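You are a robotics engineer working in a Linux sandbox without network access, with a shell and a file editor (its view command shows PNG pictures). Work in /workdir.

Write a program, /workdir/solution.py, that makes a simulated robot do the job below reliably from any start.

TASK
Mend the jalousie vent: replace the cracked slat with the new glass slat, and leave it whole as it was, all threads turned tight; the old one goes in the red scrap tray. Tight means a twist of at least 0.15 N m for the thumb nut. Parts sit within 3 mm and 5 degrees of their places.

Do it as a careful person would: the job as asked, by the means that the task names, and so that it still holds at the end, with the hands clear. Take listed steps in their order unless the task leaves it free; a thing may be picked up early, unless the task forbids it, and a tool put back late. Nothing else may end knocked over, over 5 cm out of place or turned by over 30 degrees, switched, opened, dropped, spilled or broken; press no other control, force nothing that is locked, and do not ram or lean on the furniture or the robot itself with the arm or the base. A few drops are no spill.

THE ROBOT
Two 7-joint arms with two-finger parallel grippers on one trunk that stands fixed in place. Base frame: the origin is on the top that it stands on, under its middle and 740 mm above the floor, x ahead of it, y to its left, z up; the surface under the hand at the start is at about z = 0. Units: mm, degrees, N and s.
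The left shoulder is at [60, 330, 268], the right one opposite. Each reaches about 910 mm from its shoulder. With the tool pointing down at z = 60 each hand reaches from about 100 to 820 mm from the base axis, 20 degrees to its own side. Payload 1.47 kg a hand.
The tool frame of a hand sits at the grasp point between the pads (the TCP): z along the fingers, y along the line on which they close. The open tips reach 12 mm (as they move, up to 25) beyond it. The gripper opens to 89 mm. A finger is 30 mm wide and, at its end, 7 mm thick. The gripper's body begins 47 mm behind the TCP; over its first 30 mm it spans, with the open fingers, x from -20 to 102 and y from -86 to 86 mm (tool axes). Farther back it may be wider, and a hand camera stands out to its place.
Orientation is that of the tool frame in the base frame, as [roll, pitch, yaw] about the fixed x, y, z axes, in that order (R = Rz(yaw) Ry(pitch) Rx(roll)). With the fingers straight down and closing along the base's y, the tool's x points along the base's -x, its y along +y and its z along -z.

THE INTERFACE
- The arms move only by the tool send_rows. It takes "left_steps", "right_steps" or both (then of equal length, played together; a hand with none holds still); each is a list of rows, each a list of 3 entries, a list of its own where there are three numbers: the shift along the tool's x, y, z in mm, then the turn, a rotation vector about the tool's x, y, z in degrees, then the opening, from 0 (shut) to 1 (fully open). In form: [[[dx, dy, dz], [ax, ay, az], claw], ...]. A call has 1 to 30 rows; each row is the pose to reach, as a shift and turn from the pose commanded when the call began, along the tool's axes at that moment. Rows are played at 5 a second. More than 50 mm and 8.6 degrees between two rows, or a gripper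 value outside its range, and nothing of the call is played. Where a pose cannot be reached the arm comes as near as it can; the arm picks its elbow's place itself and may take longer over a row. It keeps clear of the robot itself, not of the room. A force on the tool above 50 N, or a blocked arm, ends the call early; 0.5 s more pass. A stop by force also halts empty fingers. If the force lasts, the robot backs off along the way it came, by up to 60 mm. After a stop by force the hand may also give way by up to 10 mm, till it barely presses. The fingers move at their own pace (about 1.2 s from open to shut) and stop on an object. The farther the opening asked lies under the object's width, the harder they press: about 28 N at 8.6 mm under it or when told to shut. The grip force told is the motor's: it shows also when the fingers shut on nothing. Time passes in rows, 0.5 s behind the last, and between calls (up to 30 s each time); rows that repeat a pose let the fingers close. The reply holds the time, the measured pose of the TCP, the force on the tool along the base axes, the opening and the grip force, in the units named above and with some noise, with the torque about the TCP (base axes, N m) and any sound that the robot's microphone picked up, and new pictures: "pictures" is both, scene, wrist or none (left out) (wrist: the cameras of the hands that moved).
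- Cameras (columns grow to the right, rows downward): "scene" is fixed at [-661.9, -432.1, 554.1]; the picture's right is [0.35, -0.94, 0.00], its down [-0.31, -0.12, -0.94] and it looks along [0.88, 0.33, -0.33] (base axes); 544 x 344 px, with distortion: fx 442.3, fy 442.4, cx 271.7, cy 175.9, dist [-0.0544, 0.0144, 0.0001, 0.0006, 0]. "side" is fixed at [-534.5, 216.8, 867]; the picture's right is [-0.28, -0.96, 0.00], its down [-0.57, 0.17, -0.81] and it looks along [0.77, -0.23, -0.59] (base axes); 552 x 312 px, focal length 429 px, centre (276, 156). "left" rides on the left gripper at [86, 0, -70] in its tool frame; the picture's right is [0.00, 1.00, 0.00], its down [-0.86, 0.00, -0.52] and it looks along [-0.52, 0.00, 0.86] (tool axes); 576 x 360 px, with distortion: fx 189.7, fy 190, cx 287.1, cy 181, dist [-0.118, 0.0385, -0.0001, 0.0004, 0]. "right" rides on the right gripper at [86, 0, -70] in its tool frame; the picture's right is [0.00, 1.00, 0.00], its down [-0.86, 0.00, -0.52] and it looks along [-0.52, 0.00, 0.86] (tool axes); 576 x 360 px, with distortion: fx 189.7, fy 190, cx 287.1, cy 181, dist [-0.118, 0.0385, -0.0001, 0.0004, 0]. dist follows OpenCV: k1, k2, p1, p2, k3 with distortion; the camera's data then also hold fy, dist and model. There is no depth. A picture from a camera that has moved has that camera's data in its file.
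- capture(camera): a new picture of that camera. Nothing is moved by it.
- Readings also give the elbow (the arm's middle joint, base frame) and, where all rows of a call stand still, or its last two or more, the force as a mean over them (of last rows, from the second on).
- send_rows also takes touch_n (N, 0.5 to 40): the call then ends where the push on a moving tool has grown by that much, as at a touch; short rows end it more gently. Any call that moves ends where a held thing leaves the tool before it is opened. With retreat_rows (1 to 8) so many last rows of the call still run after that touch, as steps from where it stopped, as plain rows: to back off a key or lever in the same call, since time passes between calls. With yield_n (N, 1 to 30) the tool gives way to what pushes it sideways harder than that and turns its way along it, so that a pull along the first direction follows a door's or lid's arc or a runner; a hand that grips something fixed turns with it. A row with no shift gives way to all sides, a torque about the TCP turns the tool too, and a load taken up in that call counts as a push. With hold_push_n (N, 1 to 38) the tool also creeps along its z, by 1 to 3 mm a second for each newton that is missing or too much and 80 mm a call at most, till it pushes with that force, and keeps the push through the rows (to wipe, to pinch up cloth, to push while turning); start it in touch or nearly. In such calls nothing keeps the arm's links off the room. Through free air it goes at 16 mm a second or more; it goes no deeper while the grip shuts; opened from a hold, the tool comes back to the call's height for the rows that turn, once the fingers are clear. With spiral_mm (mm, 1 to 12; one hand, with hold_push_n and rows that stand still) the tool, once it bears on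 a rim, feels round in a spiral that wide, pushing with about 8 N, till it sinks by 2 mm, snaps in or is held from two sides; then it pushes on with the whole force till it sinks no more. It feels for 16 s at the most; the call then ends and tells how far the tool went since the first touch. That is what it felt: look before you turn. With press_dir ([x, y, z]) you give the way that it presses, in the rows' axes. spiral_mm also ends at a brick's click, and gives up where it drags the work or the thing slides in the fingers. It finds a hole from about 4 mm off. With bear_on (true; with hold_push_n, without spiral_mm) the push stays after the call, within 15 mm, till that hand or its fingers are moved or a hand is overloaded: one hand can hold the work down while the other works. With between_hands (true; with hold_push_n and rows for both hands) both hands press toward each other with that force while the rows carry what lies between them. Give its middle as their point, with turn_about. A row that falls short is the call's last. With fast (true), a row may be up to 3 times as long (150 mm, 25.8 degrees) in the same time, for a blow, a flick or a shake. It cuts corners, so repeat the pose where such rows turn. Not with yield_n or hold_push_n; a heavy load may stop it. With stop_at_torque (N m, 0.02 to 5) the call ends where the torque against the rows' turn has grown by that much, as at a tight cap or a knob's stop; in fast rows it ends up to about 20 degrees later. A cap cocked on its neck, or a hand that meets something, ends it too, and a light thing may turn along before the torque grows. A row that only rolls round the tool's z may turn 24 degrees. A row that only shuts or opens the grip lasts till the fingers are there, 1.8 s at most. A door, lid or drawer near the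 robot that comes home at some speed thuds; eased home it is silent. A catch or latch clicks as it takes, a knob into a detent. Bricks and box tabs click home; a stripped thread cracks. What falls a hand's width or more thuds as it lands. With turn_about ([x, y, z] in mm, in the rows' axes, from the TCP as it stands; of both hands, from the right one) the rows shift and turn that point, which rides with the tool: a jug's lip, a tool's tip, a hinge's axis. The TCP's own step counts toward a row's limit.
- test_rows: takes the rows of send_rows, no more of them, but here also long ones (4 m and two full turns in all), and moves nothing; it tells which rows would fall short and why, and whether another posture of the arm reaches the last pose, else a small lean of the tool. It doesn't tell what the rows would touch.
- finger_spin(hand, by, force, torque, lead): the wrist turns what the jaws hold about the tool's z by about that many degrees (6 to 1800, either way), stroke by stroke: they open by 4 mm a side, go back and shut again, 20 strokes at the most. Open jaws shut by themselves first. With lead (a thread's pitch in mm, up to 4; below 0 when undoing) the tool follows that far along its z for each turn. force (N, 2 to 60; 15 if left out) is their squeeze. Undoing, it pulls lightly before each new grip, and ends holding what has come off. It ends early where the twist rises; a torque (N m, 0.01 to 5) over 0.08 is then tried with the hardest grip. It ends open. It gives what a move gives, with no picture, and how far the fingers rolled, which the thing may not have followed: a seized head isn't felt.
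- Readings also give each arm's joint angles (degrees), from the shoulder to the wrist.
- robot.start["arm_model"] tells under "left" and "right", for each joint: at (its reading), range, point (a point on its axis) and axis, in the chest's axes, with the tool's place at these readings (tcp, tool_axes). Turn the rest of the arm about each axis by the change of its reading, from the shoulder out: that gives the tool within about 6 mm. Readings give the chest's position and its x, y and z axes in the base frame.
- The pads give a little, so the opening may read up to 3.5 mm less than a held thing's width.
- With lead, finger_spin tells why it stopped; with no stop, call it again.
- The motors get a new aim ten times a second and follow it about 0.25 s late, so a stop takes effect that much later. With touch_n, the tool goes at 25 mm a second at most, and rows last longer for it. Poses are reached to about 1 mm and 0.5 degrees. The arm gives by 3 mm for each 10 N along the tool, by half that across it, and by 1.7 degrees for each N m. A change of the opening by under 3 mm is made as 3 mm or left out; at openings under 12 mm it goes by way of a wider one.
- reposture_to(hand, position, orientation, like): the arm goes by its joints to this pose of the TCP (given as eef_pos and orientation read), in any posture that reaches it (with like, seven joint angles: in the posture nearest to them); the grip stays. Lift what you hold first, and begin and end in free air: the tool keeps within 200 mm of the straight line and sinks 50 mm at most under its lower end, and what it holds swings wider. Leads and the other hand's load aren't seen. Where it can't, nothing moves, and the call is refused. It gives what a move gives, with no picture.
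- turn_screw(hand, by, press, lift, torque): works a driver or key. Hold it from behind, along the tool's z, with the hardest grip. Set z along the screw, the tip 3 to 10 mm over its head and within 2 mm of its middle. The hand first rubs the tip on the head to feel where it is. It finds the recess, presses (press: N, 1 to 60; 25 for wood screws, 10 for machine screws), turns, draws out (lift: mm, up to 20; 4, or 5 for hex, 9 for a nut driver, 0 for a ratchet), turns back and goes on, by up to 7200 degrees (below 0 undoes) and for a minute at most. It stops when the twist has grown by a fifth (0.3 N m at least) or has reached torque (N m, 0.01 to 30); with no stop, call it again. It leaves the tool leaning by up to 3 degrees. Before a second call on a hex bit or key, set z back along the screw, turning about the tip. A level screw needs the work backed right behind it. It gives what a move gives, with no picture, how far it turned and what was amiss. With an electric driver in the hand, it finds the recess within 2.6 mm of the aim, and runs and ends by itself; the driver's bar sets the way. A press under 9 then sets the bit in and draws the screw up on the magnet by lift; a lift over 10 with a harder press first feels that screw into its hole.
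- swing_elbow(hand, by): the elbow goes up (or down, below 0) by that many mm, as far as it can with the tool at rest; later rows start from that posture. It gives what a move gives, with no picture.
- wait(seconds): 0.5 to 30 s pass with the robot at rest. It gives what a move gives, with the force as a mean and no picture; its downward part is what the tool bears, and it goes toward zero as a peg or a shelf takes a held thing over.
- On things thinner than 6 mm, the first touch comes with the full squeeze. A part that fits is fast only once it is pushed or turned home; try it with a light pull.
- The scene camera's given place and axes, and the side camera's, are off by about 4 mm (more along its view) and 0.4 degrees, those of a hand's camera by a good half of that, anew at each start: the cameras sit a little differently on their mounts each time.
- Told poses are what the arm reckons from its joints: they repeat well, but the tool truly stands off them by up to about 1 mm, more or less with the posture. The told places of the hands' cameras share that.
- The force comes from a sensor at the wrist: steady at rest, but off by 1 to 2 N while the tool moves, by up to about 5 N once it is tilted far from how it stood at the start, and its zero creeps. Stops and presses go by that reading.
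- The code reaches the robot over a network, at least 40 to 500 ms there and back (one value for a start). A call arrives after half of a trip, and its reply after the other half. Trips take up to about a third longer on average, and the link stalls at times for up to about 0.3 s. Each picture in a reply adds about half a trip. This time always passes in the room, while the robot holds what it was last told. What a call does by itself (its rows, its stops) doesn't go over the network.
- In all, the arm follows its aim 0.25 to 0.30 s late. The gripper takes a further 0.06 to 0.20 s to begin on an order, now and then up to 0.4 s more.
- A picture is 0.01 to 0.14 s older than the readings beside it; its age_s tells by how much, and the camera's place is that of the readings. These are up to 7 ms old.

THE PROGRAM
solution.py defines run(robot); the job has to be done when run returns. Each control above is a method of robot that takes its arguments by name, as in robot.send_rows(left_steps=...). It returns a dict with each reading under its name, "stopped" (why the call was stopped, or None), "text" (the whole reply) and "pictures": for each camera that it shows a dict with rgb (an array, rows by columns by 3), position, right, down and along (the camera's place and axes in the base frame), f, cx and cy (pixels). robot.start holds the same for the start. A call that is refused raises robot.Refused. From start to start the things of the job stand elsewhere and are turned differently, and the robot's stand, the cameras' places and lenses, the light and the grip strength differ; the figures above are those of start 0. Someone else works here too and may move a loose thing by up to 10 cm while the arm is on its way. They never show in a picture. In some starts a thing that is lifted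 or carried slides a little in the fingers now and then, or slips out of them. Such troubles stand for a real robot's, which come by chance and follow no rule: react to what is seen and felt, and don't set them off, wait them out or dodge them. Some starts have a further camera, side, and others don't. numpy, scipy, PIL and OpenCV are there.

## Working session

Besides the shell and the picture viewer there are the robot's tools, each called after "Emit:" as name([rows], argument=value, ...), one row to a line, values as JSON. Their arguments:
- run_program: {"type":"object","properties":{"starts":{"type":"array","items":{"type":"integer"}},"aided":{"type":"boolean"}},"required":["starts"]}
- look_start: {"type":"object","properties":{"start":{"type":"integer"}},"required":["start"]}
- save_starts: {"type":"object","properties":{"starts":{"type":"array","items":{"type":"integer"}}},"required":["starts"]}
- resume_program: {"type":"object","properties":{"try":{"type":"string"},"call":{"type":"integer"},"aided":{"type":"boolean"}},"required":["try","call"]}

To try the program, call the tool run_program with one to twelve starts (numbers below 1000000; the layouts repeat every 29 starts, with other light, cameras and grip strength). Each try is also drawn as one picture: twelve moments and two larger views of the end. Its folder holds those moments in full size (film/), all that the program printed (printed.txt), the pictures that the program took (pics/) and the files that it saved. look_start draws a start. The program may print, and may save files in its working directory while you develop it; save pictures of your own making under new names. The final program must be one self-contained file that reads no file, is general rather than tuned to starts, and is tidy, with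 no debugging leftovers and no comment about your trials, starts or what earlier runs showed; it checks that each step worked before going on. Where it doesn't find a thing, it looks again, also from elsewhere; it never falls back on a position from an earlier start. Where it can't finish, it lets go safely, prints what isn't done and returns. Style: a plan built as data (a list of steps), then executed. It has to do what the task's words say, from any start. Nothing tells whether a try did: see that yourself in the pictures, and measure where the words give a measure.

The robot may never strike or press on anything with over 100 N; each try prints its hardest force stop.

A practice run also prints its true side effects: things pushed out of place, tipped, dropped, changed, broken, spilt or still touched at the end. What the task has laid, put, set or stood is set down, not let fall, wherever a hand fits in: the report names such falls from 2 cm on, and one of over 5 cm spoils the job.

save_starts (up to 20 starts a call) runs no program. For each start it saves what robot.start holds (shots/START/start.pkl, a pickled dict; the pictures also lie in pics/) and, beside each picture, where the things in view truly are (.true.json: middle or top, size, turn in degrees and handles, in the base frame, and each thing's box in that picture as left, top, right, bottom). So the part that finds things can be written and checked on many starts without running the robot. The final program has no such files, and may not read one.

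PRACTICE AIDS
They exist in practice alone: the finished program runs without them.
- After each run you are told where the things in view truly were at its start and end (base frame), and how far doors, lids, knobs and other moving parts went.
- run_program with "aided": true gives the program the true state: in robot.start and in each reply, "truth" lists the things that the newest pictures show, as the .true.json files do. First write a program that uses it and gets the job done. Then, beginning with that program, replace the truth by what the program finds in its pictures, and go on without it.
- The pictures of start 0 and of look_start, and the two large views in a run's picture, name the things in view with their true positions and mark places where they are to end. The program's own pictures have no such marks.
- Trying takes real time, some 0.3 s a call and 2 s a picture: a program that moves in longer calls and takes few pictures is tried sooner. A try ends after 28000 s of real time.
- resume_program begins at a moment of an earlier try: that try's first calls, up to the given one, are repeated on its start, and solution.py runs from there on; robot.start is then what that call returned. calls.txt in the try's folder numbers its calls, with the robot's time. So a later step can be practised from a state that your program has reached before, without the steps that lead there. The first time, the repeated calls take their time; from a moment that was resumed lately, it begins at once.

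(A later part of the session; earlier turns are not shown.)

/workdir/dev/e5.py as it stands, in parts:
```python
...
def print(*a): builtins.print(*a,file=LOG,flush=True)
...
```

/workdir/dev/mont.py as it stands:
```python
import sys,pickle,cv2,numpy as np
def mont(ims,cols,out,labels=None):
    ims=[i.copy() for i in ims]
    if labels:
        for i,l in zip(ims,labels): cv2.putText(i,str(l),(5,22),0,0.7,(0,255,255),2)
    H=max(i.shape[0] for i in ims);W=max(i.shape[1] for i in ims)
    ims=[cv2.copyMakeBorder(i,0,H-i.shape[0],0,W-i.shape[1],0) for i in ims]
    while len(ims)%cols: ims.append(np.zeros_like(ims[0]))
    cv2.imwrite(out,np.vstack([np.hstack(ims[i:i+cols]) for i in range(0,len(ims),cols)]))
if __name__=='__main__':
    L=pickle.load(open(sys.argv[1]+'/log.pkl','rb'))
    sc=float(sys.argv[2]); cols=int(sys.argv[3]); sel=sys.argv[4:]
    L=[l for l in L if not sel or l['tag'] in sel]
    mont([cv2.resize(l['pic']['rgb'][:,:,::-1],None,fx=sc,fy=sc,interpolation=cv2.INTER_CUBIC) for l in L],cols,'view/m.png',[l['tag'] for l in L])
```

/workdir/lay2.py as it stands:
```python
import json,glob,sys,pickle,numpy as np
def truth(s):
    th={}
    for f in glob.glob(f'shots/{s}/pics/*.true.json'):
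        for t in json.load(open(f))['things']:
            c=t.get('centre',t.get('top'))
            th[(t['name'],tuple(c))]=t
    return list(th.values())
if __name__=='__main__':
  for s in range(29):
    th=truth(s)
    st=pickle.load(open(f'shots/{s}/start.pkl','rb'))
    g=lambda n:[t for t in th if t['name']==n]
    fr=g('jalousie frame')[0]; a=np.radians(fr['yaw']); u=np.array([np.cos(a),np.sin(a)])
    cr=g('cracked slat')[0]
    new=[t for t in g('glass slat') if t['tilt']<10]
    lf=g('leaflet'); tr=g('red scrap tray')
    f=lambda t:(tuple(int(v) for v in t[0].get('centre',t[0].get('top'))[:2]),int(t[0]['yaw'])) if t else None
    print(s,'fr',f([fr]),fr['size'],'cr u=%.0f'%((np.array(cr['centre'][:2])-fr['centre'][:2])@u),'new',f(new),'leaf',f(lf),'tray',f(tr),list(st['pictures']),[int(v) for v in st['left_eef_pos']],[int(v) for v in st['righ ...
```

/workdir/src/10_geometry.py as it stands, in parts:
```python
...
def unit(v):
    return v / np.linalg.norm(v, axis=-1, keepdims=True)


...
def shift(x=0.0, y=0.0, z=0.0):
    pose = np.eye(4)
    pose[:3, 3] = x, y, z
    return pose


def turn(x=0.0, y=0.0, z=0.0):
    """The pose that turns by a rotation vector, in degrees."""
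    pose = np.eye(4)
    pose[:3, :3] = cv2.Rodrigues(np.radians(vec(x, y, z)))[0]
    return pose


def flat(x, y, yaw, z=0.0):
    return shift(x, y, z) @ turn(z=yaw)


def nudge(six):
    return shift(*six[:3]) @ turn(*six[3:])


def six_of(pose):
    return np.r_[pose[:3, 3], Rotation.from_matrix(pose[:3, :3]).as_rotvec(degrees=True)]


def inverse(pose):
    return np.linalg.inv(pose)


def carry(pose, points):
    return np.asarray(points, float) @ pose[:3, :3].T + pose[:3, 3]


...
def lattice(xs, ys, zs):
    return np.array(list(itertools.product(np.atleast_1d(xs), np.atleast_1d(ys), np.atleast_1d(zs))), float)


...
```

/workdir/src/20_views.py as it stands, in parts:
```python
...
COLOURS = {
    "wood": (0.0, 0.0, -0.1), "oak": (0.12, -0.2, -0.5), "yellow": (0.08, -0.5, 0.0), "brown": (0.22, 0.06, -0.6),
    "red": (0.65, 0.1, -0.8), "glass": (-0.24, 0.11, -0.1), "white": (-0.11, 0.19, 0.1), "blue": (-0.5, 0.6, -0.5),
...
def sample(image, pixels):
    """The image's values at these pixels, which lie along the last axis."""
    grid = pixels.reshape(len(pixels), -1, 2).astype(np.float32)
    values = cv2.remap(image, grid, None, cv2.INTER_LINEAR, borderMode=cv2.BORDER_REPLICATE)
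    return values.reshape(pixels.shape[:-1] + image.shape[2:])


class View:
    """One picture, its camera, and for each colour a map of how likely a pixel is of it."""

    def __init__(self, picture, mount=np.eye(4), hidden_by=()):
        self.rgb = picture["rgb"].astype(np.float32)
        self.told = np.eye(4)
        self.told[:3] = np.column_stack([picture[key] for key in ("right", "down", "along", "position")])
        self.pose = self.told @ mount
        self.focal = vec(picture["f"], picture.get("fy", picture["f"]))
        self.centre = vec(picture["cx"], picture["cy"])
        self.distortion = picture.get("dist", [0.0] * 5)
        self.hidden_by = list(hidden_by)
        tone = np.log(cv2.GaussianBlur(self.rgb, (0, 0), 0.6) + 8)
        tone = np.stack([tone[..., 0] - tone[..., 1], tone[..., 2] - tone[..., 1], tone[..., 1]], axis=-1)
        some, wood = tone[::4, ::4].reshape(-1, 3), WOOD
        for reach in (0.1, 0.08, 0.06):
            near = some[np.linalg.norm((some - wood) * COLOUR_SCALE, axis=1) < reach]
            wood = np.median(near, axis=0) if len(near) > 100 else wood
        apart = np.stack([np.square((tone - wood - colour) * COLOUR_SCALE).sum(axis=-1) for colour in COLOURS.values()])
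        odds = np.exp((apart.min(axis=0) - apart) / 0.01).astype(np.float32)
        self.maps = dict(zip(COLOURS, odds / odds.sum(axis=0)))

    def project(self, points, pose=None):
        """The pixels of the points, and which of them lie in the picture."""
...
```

View /workdir/view/m.png

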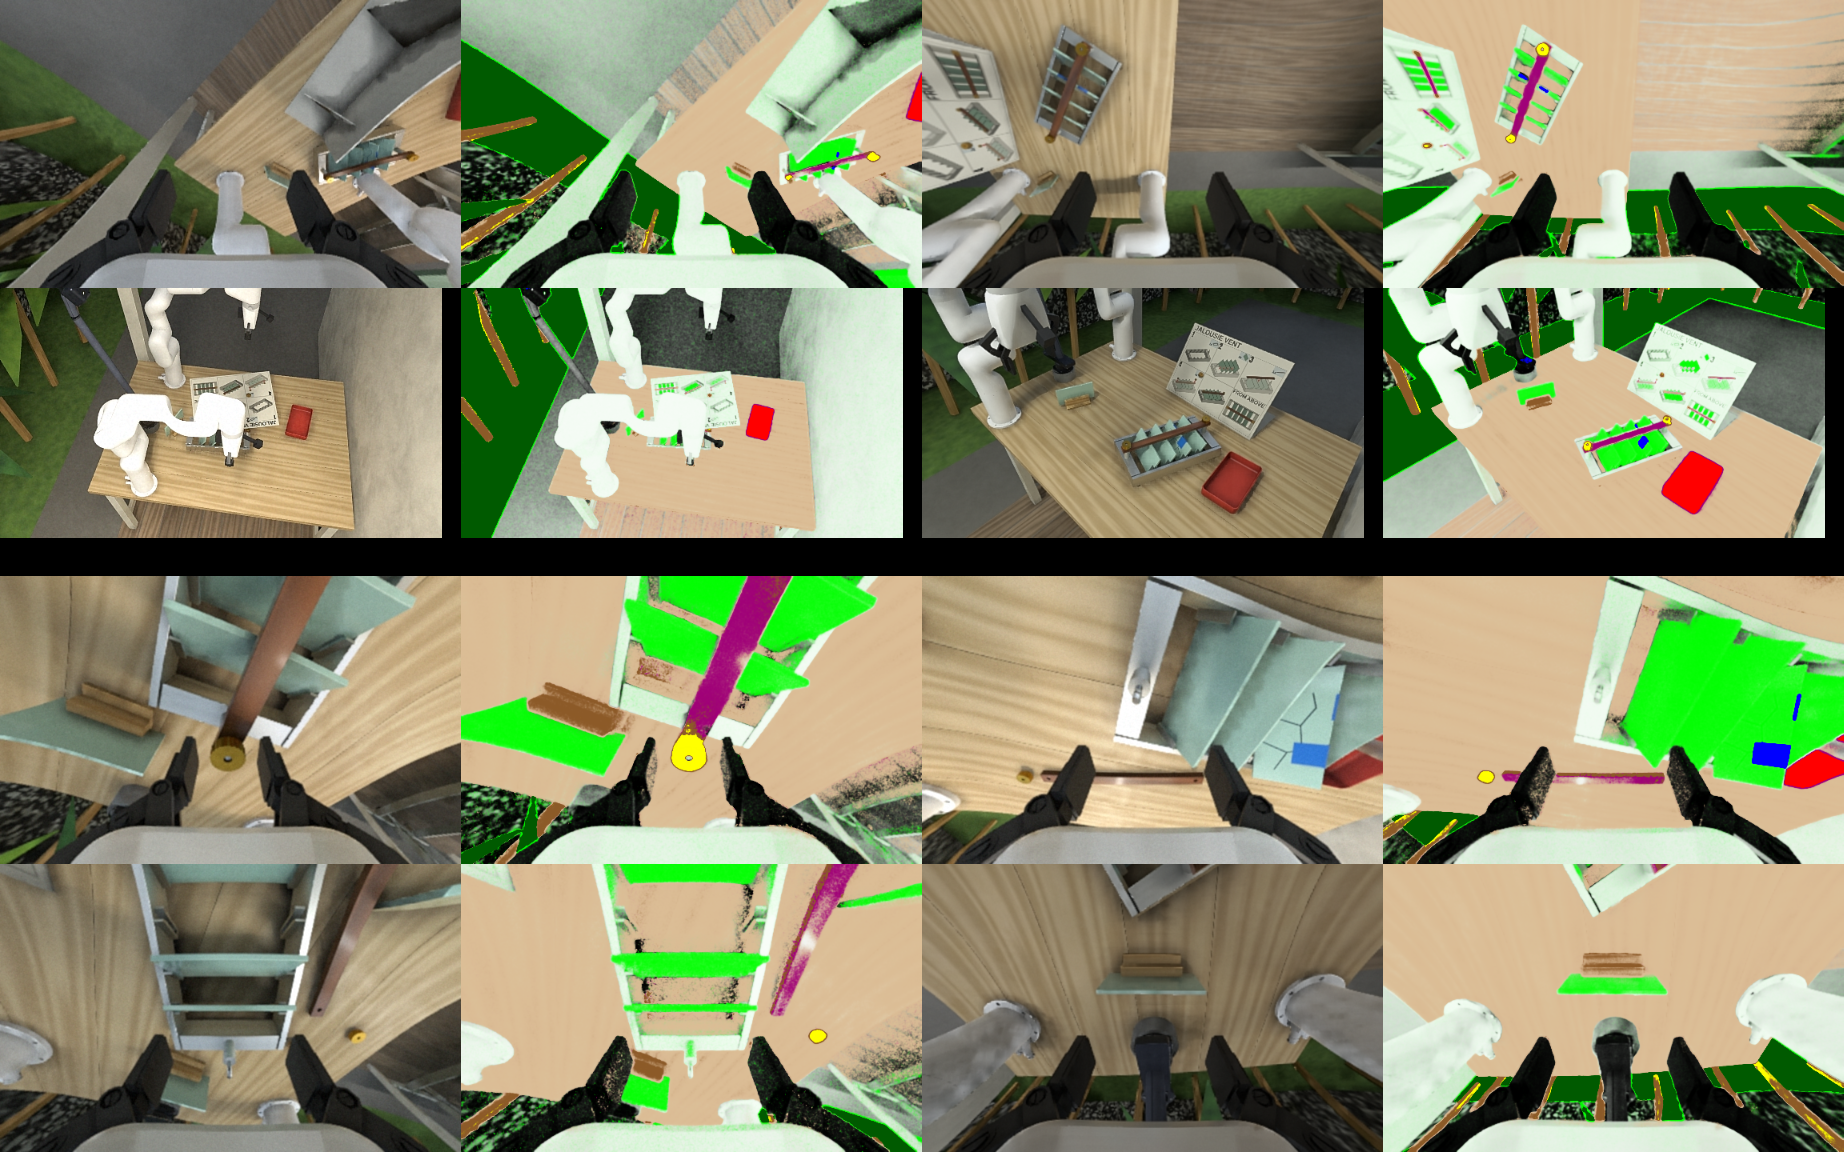

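```bash
cd /workdir && cat > src/22_shapes.py <<'E'


# ---------------------------------------------------------------- shapes

class Boxes:
    """A set of boxes, each given by the pose of its middle and its size."""

    def __init__(self, boxes=()):
        self.boxes = list(boxes)

    def __add__(self, other):
        return Boxes(self.boxes + other.boxes)

    def at(self, pose):
        return Boxes((pose @ middle, size) for middle, size in self.boxes)

    def distance(self, points):
        nearest = np.full(points.shape[:-1], 1000.0)
        for middle, size in self.boxes:
            beyond = np.abs(carry(inverse(middle), points)) - np.divide(size, 2)
            nearest = np.minimum(nearest, np.linalg.norm(np.maximum(beyond, 0), axis=-1) + np.minimum(beyond.max(axis=-1), 0))
        return nearest

    def hide(self, eye, points):
        """Which of the points lie behind a box, seen from the eye."""
        hidden = np.zeros(len(points), bool)
        for middle, size in self.boxes:
            start, half = carry(inverse(middle), eye), np.divide(size, 2) - 0.5
            way = carry(inverse(middle), points) - start + 1e-9
            low, high = (-half - start) / way, (half - start) / way
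            enter, leave = np.minimum(low, high).max(axis=1), np.maximum(low, high).min(axis=1)
            hidden |= (enter < leave) & (enter < 1) & (leave > 0)
        return hidden


class Solid:
    """An upright prism of one colour. With top_only, the colour shows on its top face alone."""

    def __init__(self, colour, middle, size, sides=4, top_only=False):
        self.colour, self.middle, self.size, self.top_only = colour, middle, vec(*size), top_only
        angles = np.radians(45 + 360 * np.arange(sides) / sides)
        self.outline = np.c_[np.cos(angles), np.sin(angles), np.zeros(sides)] * self.size / (2 ** 0.5 if sides == 4 else 2)
        self.box = (middle, self.size * (1 if sides == 4 else vec(0.7, 0.7, 1)))

    def edges(self):
        """For points along the edges: the point, the edge's way, the normals of its two faces, and a point within."""
        top, ways = self.size[2] / 2 * UP, np.roll(self.outline, -1, axis=0) - self.outline
        normals, lines = unit(np.cross(ways, UP)), []
        for i, (corner, way, normal) in enumerate(zip(self.outline, ways, normals)):
            if self.top_only:
                lines += [(corner + top, way, UP, -UP)]
            else:
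                lines += [(corner + top, way, UP, normal), (corner - top, way, -UP, normal),
                          (corner - top, 2 * top, normal, normals[i - 1])]
        rows = []
        for start, way, first, second in lines:
            count = math.ceil(np.linalg.norm(way) / np.clip(self.size.max() / 20, 1.5, 4))
            for point in start + way * (np.arange(count)[:, None] + 0.5) / count:
                rows.append((point, unit(way), first, second, point + unit(top * self.top_only - point)))
        rows = np.array(rows) @ self.middle[:3, :3].T
        rows[:, [0, 4]] += self.middle[:3, 3]
        return rows

    def paint(self):
        """Points that show the colour, and points around that don't."""
        level = self.size[2] / 2 * UP * self.top_only
        spans = [np.linspace(-0.5, 0.5, count) * length * (1 - 1 / count)
                 for length in self.size[:2] for count in [int(np.clip(length / 12, 1, 6))]]
        rim = 0.6 * self.size.max() ** 0.5 + 6
        sides = [vec(-1, 1) * (length / 2 + rim) for length in self.size[:2]]
        around = np.r_[lattice(spans[0], sides[1], 0), lattice(sides[0], spans[1], 0)]
        return carry(self.middle, lattice(*spans, 0) + level), carry(self.middle, around + level)


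class Shape:
    """A thing as the cameras see it. It looks the same again when turned about z by its period."""

    def __init__(self, solids, period=360):
        self.solids, self.period = solids, period
        self.boxes = Boxes(solid.box for solid in solids)
        edges = [solid.edges() for solid in solids]
        self.edges = np.concatenate(edges)
        self.edge_colours = np.repeat([solid.colour for solid in solids], [len(rows) for rows in edges])
E
cat > src/24_fit.py <<'E'


# ---------------------------------------------------------------- finding shapes in pictures

ON_TABLE = vec(15, 15, 0, 0, 0, 8)
MOUNT_SPREAD = vec(2.5, 2.5, 3.5, 0.3, 0.3, 0.3)


def evidence(views, colour, points):
    """For each point, the share of the views onto it that show the colour there."""
    shown, count = np.zeros(len(points)), np.zeros(len(points))
    for view in views:
        pixels, seen = view.project(points)
        seen[seen] = ~view.hidden_by.hide(view.pose[:3, 3], points[seen])
        columns, rows = np.rint(pixels[seen]).astype(int).T
        shown[seen] += view.maps[colour][rows, columns]
        count += seen
    return shown / np.maximum(count, 1 + 0.25 * (len(views) > 2))


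def search(shape, views, low, high, step, count, blocked=Boxes()):
    """The likeliest places of a shape that stands on the table, between two corners, with their scores."""
    pad = math.ceil((np.linalg.norm(shape.edges[:, 0, :2], axis=1).max() + 30) / step)
    xs, ys = (np.arange(-pad, math.ceil((b - a) / step) + pad) * step + a for a, b in zip(low, high))
    layers, marks = {}, []
    for solid in shape.solids:
        share = 1 / sum(other.colour == solid.colour for other in shape.solids) / len(set(shape.edge_colours))
        for points, sign in zip(solid.paint(), (1.0, -0.7)):
            for point in points:
                key = solid.colour, step * round(point[2] / step)
                if key not in layers:
                    layers[key] = evidence(views, key[0], lattice(xs, ys, key[1])).reshape(len(xs), -1).astype(np.float32)
                marks.append((layers[key], point, sign * share / len(points)))
    yaws = np.linspace(0, shape.period, max(1, round(shape.period * pad / 80)), endpoint=False)
    scores = np.zeros((len(yaws), len(xs) - 2 * pad, len(ys) - 2 * pad), np.float32)
    for score, yaw in zip(scores, yaws):
        cells = pad + np.rint(carry(turn(z=yaw), [mark[1] for mark in marks])[:, :2] / step).astype(int)
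        for (layer, _, weight), (i, j) in zip(marks, cells):
            score += np.float32(weight) * layer[i:i + score.shape[0], j:j + score.shape[1]]
    scores[:, blocked.distance(lattice(xs[pad:-pad], ys[pad:-pad], 20)).reshape(scores.shape[1:]) < 0] = -1
    peaks = np.argwhere(scores == ndimage.maximum_filter(scores, (9, 7, 7), mode=("wrap", "nearest", "nearest")))
    peaks = peaks[np.argsort(-scores[tuple(peaks.T)])[:count]]
    return [(flat(xs[i + pad], ys[j + pad], yaws[k]), float(scores[k, i, j])) for k, i, j in peaks]


def match_edges(shape, pose, view, camera, hidden_by, reach):
    """Looks across each visible edge of the shape, up to reach pixels, for the picture's edge of that colour."""
    eye, edges = carry(inverse(pose), camera[:3, 3]), shape.edges
    facing = np.einsum("nfk,nk->nf", edges[:, 2:4], eye - edges[:, 0]) > 0
    pixels, seen = view.project(carry(pose, edges[:, 0]), camera)
    seen &= facing[:, 0] != facing[:, 1]
    seen[seen] = ~(shape.boxes.at(pose) + view.hidden_by + hidden_by).hide(camera[:3, 3], carry(pose, edges[seen, 0]))
    edges, pixels, colours = edges[seen], pixels[seen], shape.edge_colours[seen]
    if not len(edges):
        return np.zeros((0, 3)), np.zeros((0, 2)), np.zeros((0, 2)), np.zeros(0)
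    along = view.project(carry(pose, edges[:, 0] + edges[:, 1]), camera)[0] - pixels
    outward = unit(along[:, ::-1] * (1, -1) + 1e-9)
    outward *= np.sign(np.sum(outward * (pixels - view.project(carry(pose, edges[:, 4]), camera)[0]), axis=1))[:, None]
    offsets = np.arange(-reach - 2, reach + 2.1, 0.5)
    line = pixels[:, None] + offsets[:, None] * outward[:, None]
    strip = [line + side * outward[:, None, ::-1] * (1, -1) for side in (-1, 0, 1)]
    rgb = np.mean([sample(view.rgb, row) for row in strip], axis=0)
    colour = np.zeros(line.shape[:2])
    for name in set(colours):
        colour[colours == name] = sample(view.maps[name], line[colours == name])
    steep = np.linalg.norm(rgb[:, 5:-3] - rgb[:, 3:-5], axis=2) + 1e-6
    ends = np.clip(colour[:, :-8] - colour[:, 8:], 0, 1)
    best = np.clip(np.argmax(steep * ends * np.exp(-0.5 * (offsets[4:-4] / reach) ** 2), axis=1), 2, steep.shape[1] - 3)
    rows, near = np.arange(len(best))[:, None], best[:, None] + np.arange(-2, 3)
    crest = np.maximum(steep[rows, near] - 0.6 * steep[rows, near].max(axis=1, keepdims=True), 0)
    offset = np.sum(crest * offsets[4:-4][near], axis=1) / crest.sum(axis=1)
    weight = np.clip(2 * ends[rows[:, 0], best] - 0.5, 0, 1) * np.clip(steep[rows[:, 0], best] / 12, 0, 1)
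    return edges[:, 0], pixels + offset[:, None] * outward, outward, weight * np.clip(np.linalg.norm(along, axis=1) * 2, 0, 1) ** 0.5


@dataclasses.dataclass
class Fit:
    pose: np.ndarray
    mount: np.ndarray
    support: float
    agreeing: float
    doubt: np.ndarray


def fit(shape, pose, views, spread=ON_TABLE, reaches=(10, 6, 3, 2), hidden_by=Boxes(), with_mount=False):
    """Lays the shape's edges onto those in the views. spread tells how far off each of the pose's six values may be."""
    spread = np.r_[spread, MOUNT_SPREAD * with_mount]
    free, values = spread > 0, np.zeros(12)

    def unpack(scaled):
        values[free] = scaled * spread[free]
        return pose @ nudge(values[:6]), nudge(values[6:])

    def misses(scaled):
        place, mount = unpack(scaled)
        return np.concatenate([np.sum((view.project(carry(place, points), view.pose @ mount)[0] - found) * outward, axis=1)
                               for view, (points, found, outward, _) in zip(views, matches)])

    scaled = np.zeros(free.sum())
    for reach in reaches:
        place, mount = unpack(scaled)
        matches = [match_edges(shape, place, view, view.pose @ mount, hidden_by, reach) for view in views]
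        weights = np.concatenate([match[3] for match in matches])
        for tolerance in reach * vec(0.6, 0.3, 0.2, 0.2):
            miss = misses(scaled)
            slopes = np.column_stack([(misses(scaled + 1e-4 * axis) - miss) / 1e-4 for axis in np.eye(len(scaled))])
            trust = weights / (1 + (miss / tolerance) ** 2) ** 2
            normal = slopes.T @ (slopes * trust[:, None]) + np.eye(len(scaled))
            scaled = scaled - np.linalg.solve(normal, slopes.T @ (miss * trust) + scaled)
    agreeing = float(np.sum(weights * (np.abs(misses(scaled)) < 0.5 * reaches[-1])))
    doubt = np.zeros(12)
    doubt[free] = np.sqrt(np.diag(np.linalg.inv(normal))) * spread[free]
    return Fit(*unpack(scaled), agreeing / max(len(weights), 1), agreeing, doubt[:6])
E
cat > src/00_head.py <<'E'
"""Mend the jalousie vent: swap the cracked slat for the new one and fasten the keeper bar again."""
import dataclasses
import itertools
import math

import cv2
import numpy as np
from scipy import ndimage
from scipy.spatial.transform import Rotation
E
sed -i 's/hidden_by=()):/hidden_by=None):/; s/self.hidden_by = list(hidden_by)/self.hidden_by = hidden_by or Boxes()/; s/"brown": (0.22, 0.06, -0.6)/"brown": (0.19, 0.07, -0.55)/' src/20_views.py
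cat > dev/vis.py <<'E'
import pickle,sys,time,glob,os
sys.path.insert(0,'/workdir/dev'); sys.path.insert(0,'/workdir')
from mont import mont
from lay2 import truth
for f in ['00_head','10_geometry','20_views','22_shapes','24_fit']: exec(open(f'/workdir/src/{f}.py').read())
np.set_printoptions(precision=2,suppress=True,linewidth=170)
def toolpose(r,h):
    T=np.eye(4); T[:3,:3]=Rotation.from_euler('xyz',r[h+'_orientation'],degrees=True).as_matrix(); T[:3,3]=r[h+'_eef_pos']; return T
def gripper_boxes(gap):
    tip=25-13*np.clip((gap-45)/44,0,1)**2
    B=[(shift(0,0,-78),(78,130,64))]
    for s in(-1,1):
        B+=[(shift(0,s*(gap/2+8),tip-30),(34,20,63)),(shift(0,s*(gap/4+32),tip-70),(38,gap/2+30,48))]
    return Boxes(B)
def logview(l,mount=np.eye(4)):
    h=l['cam']
    hb=gripper_boxes(l['read'][h+'_finger_gap']).at(toolpose(l['read'],h)) if h in('left','right') else None
    return View(l['pic'],mount,hb)
def draw(v,items,mount=np.eye(4),sc=2,reach=2,hb=Boxes()):
    im=cv2.resize(v.rgb[:,:,::-1].astype(np.uint8),None,fx=sc,fy=sc,interpolation=cv2.INTER_CUBIC)
    for shape,pose in items:
        pts,found,out,w=match_edges(shape,pose,v,v.pose@mount,hb,reach)
        px=v.project(carry(pose,pts),v.pose@mount)[0]
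        for p,f,o,ww in zip(px,found,out,w):
            c=(0,255,0) if ww>.3 and abs((p-f)@o)<1 else (0,0,255) if ww>.3 else (255,0,255)
            cv2.circle(im,tuple(np.rint(((p+.5)*sc-.5)*16).astype(int)),16,c,-1,cv2.LINE_AA,4)
    return im
def load(r): return pickle.load(open(f'/workdir/runs/{r}/log.pkl','rb'))
E
cat > dev/t_dims.py <<'E'
exec(open('/workdir/dev/vis.py').read())
def frame(vo=89,vi=77,zr=45,ul=160,ui=134,ze=41,ue=160):
    S=[]
    for s in(-1,1):
        S+=[Solid('white',shift(0,s*(vo+vi)/2,zr/2),(2*ul,vo-vi,zr),top_only=True),Solid('white',shift(s*(ue+ui)/2,0,ze/2),(ue-ui,2*vi,ze),top_only=True)]
    return S
def slat(u,z=44.3,t=31): return Solid('glass',shift(u,0,z)@turn(y=t-90),(75,150,6))
def rest(): return [slat(u) for u in(-81,-26,29,84)]+[Solid('brown',shift(z=87),(320,22,12))]+[Solid('yellow',shift(u,0,100.5),(28,28,15),20) for u in(-145,145)]
if __name__=='__main__':
    L=load('003_start0')[:9]; V=[logview(l) for l in L]
    P=flat(419,-4,24)
    sh=Shape(frame()+rest())
    t=time.time(); r=fit(sh,P,V,with_mount=True); print(time.time()-t,six_of(r.pose),six_of(r.mount),r.support,r.agreeing)
    mont([draw(v,[(sh,r.pose)],r.mount,1.6) for v in V[1:7]],2,'view/m.png')
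E
python3 dev/t_dims.py
```

```text
0.4445798397064209 [418.13  -3.21   0.     0.     0.    24.55] [ 2.    0.44 -1.41 -0.09 -0.2   0.07] 0.43547047245446674 3089.227531591987
```

View /workdir/view/m.png

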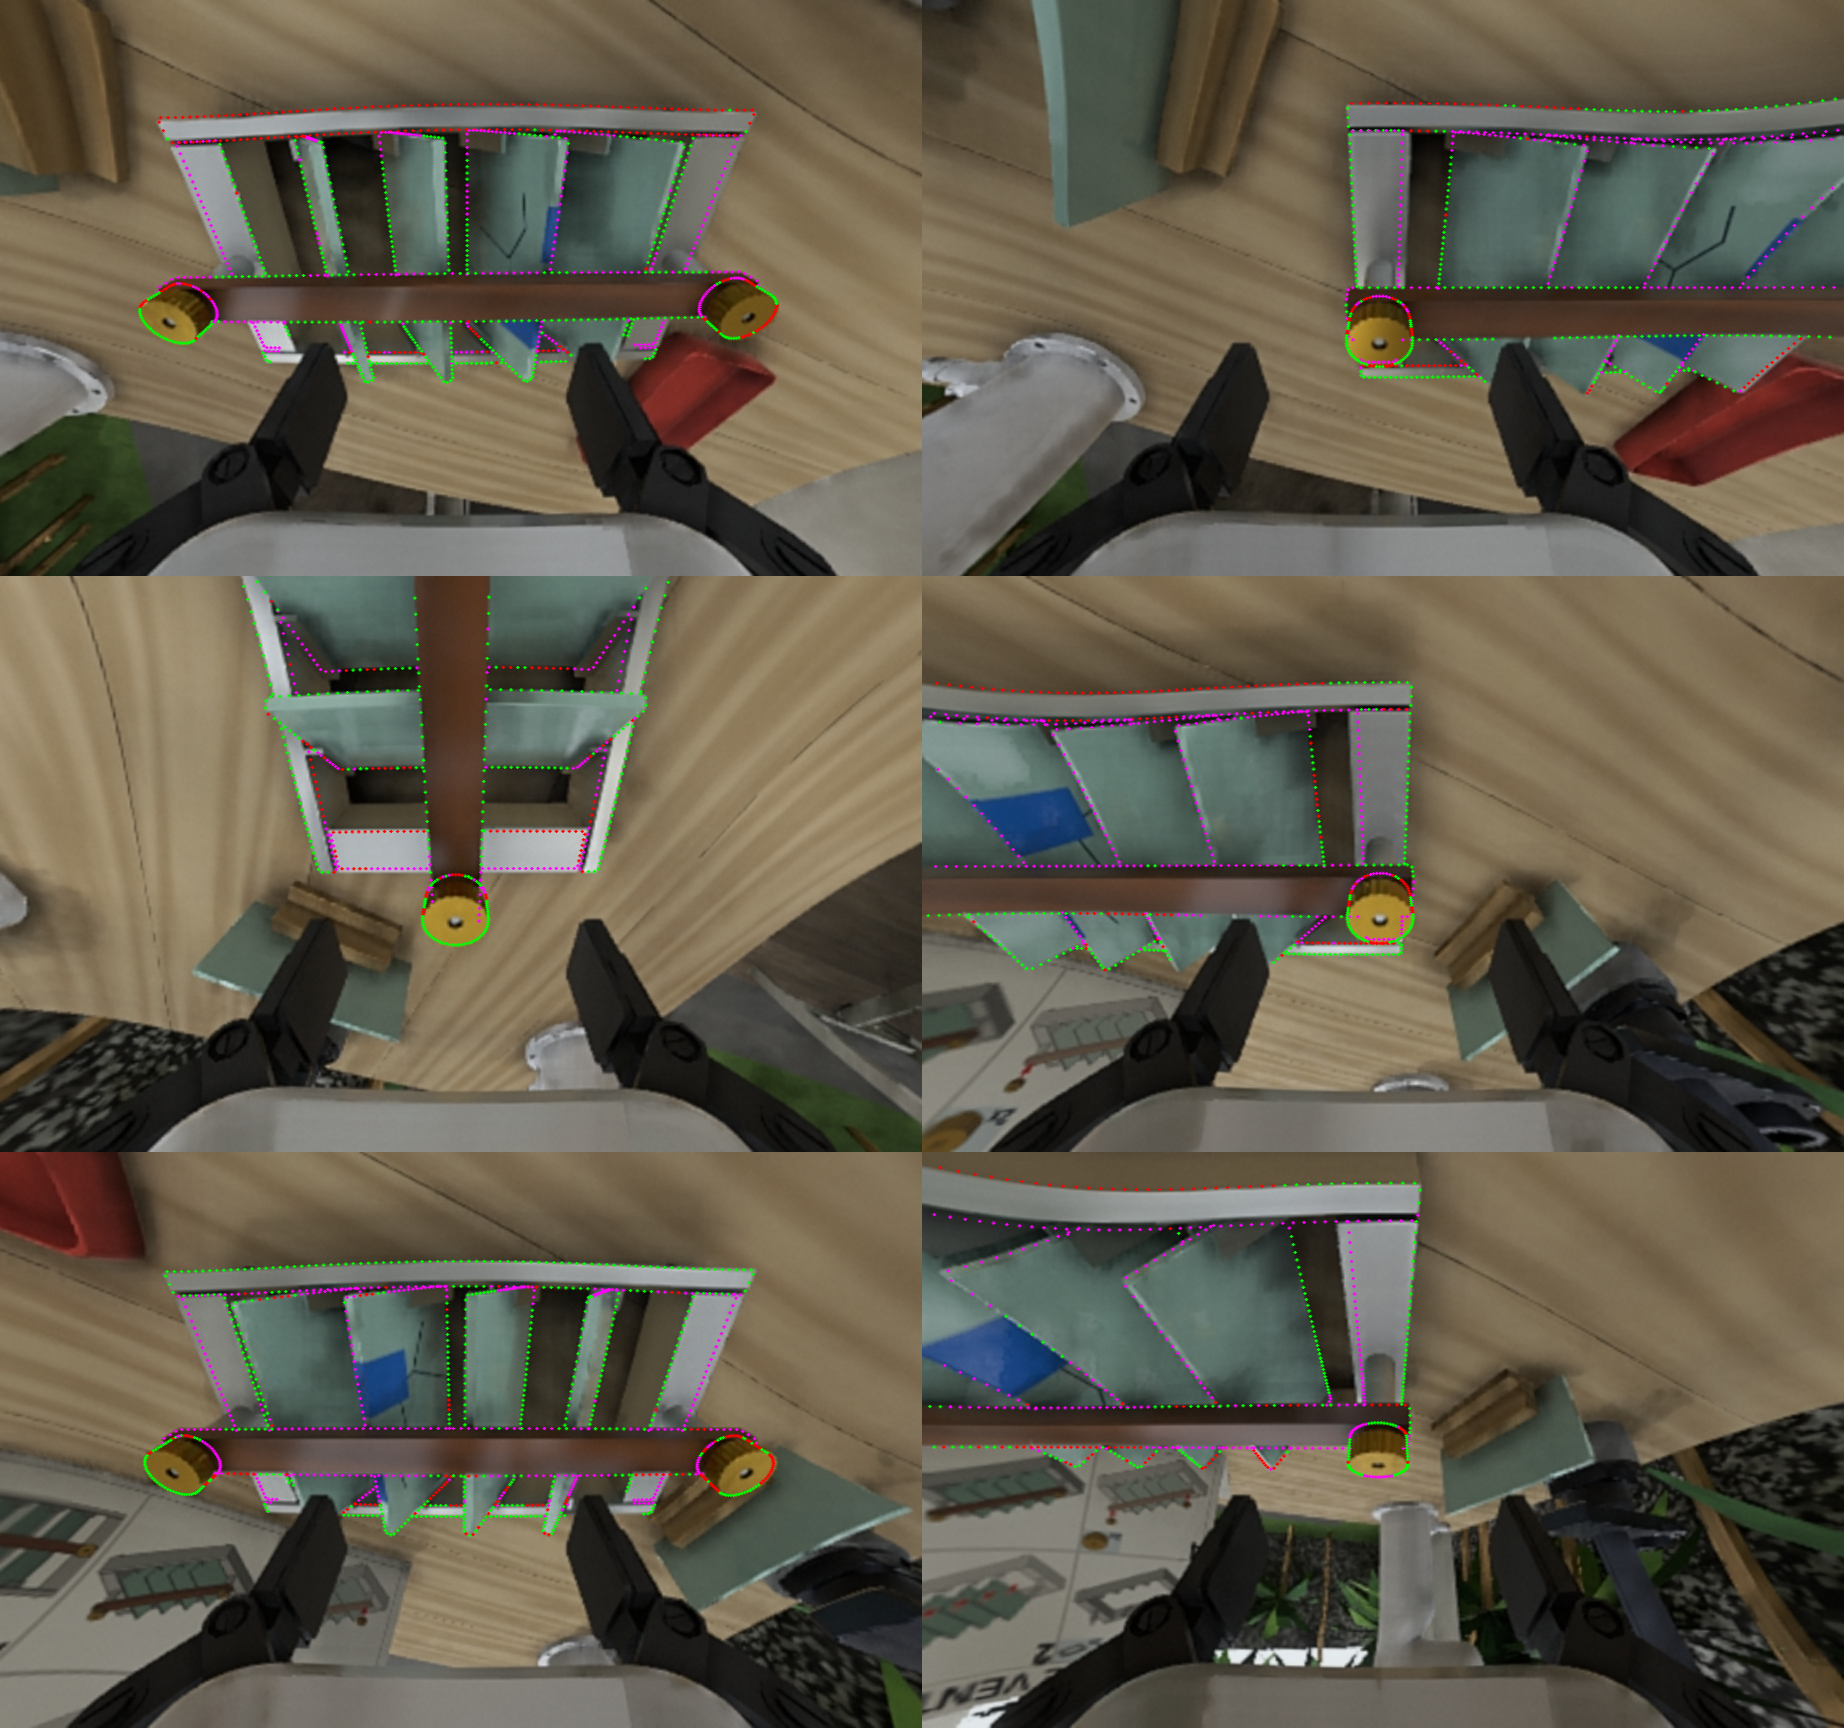

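```bash
cd /workdir && cat > dev/dimfit.py <<'E'
from scipy.optimize import least_squares
from scipy.spatial import cKDTree
def dimfit(make,dims,sets,rounds=(5,4,3,2,2),viewsig=(.4,.4,.3,.05,.05,.05),quiet=False,zfree=0.01):
    """sets: list of dict(views,pose,mount,kw)"""
    keys=list(dims); d=np.array([dims[k] for k in keys],float)
    for s in sets: s.setdefault('dv',np.zeros((len(s['views']),6))); s.setdefault('m',np.zeros(6)); s.setdefault('p',np.zeros(6))
    for reach in rounds:
        rows=[];n=len(d)+sum(12+6*len(s['views']) for s in sets); H=np.zeros((n,n)); g=np.zeros(n); o=len(d); allr=[]
        H[:len(d),:len(d)]+=np.eye(len(d))/25
        for s in sets:
            mk=lambda d:make(**dict(zip(keys,d)),**s.get('kw',{}))
            sh=mk(d); tree=cKDTree(sh.edges[:,0]+1e-3*sh.edges[:,2]+2e-3*sh.edges[:,3]); D=[]
            for k in range(len(d)):
                for e in (1e-4,-1e-4):
                    s2=mk(d+e*np.eye(len(d))[k])
                    if len(s2.edges)==len(sh.edges): D.append((s2.edges[:,0]-sh.edges[:,0])/e); break
                else: D.append(0*sh.edges[:,0])
            D=np.array(D); s['o']=o
            pri=np.r_[1/np.array([50,50,zfree,.01,.01,20])**2,1/MOUNT_SPREAD**2]
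            H[o:o+12,o:o+12]+=np.diag(pri); g[o:o+12]+=pri*np.r_[s['p'],s['m']]
            for i,v in enumerate(s['views']):
                oi=o+12+6*i; pv=1/np.array(viewsig)**2; H[oi:oi+6,oi:oi+6]+=np.diag(pv); g[oi:oi+6]+=pv*s['dv'][i]
                def f(x,pts): return v.project(carry(s['pose']@nudge(s['p']+x[:6]),pts),v.pose@nudge(s['m']+x[6:12])@nudge(s['dv'][i]+x[12:]))[0]
                pts,found,out,w=match_edges(sh,s['pose']@nudge(s['p']),v,v.pose@nudge(s['m'])@nudge(s['dv'][i]),Boxes(),reach)
                if not len(pts): continue
                idx=tree.query(pts)[1]; z=np.zeros(18); p0=f(z,pts); r=((p0-found)*out).sum(1)
                J=np.column_stack([((f(z,pts+1e-3*Dk[idx])-p0)*out).sum(1)/1e-3 for Dk in D]+[((f(1e-4*a,pts)-p0)*out).sum(1)/1e-4 for a in np.eye(18)])
                t=w/(1+(r/(reach*.4))**2)**2; ii=np.r_[np.arange(len(d)),o+np.arange(12),oi+np.arange(6)]
                H[np.ix_(ii,ii)]+=J.T@(J*t[:,None]); g[ii]+=J.T@(r*t); allr+=list(r[w>.5])
            o+=12+6*len(s['views'])
        x=-np.linalg.solve(H,g); d=d+x[:len(d)]
        for s in sets: o=s['o']; s['p']+=x[o:o+6]; s['m']+=x[o+6:o+12]; s['dv']+=x[o+12:o+12+6*len(s['views'])].reshape(-1,6)
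    sd=np.sqrt(np.diag(np.linalg.inv(H)))
    print('med|r| %.3f'%np.median(np.abs(allr)),' '.join('%s=%.2f(%.2f)'%(k,v,e) for k,v,e in zip(keys,d,sd)))
    if not quiet:
        for s in sets: print(six_of(s['pose']@nudge(s['p'])),s['m'],'dv rms',np.sqrt((s['dv']**2).mean(0)))
    return dict(zip(keys,d))
E
cat > dev/t_dims.py <<'E'
exec(open('/workdir/dev/vis.py').read()); exec(open('/workdir/dev/dimfit.py').read())
def make(vo,vi,zr,ul,ui,ze,ue,ve,su,sp,sz,st,sl,sh,bl,bw,bz,bh,nu,nd,nz,nh,bar=True,nuts=True,slats=(0,1,2,3)):
    S=[]
    for s in(-1,1):
        S+=[Solid('white',shift(0,s*(vo+vi)/2,zr/2),(2*ul,vo-vi,zr),top_only=True),Solid('white',shift(s*(ue+ui)/2,0,ze/2),(ue-ui,2*ve,ze),top_only=True)]
    S+=[Solid('glass',shift(su+sp*(k-2),0,sz)@turn(y=st-90),(sh,sl,6)) for k in slats]
    if bar: S+=[Solid('brown',shift(z=bz),(bl,bw,bh))]
    if nuts: S+=[Solid('yellow',shift(u,0,nz),(nd,nd,nh),20) for u in(-nu,nu)]
    return Shape(S)
dims=dict(vo=89.1,vi=79.1,zr=45,ul=160.1,ui=130.5,ze=44,ue=160.1,ve=76.1,su=29,sp=55,sz=44.3,st=31,sl=150.1,sh=75.1,bl=320.1,bw=22.1,bz=87,bh=12.1,nu=145,nd=28.1,nz=100.5,nh=15.1)
L=load('003_start0')[:9]; L2=load('007_start174')
sets=[dict(views=[logview(l) for l in L],pose=flat(419,-4,24.4)),
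 dict(views=[logview(l) for l in L2 if l['tag'].startswith('slot')],pose=flat(419,-4,24.4),kw=dict(bar=False,nuts=False,slats=(0,1,3)))]
d=dimfit(make,dims,sets,rounds=(5,4,3,3,2,2))
s=sets[0]; ims=[draw(v,[(make(**d),s['pose']@nudge(s['p']))],nudge(s['m'])@nudge(s['dv'][i]),1.6) for i,v in enumerate(s['views']) if i in(1,3,6,8)]
s=sets[1]; ims+=[draw(v,[(make(**d,**s['kw']),s['pose']@nudge(s['p']))],nudge(s['m'])@nudge(s['dv'][i]),1.6) for i,v in enumerate(s['views']) if i in(2,4)]
mont(ims,2,'view/m.png')
E
python3 dev/t_dims.py
```

```text
med|r| 0.222 vo=87.83(0.14) vi=78.77(0.13) zr=44.56(0.41) ul=159.72(0.28) ui=130.33(0.20) ze=43.89(0.42) ue=159.95(0.25) ve=75.90(0.14) su=29.28(0.06) sp=55.04(0.09) sz=42.83(0.42) st=30.85(0.07) sl=149.47(0.25) sh=74.67(0.20) bl=319.86(0.68) bw=21.74(0.16) bz=84.97(0.41) bh=11.39(0.28) nu=145.16(0.22) nd=27.64(0.12) nz=101.32(0.41) nh=11.20(0.20)
[418.28  -3.65   0.    -0.    -0.    24.4 ] [ 2.62 -0.71  0.34 -0.26 -0.38  0.23] dv rms [0.13 0.09 0.19 0.01 0.02 0.01]
[418.23  -2.99  -0.    -0.    -0.    24.67] [ 0.6   1.07  3.01  0.02  0.06 -0.13] dv rms [0.18 0.14 0.17 0.01 0.02 0.01]
```

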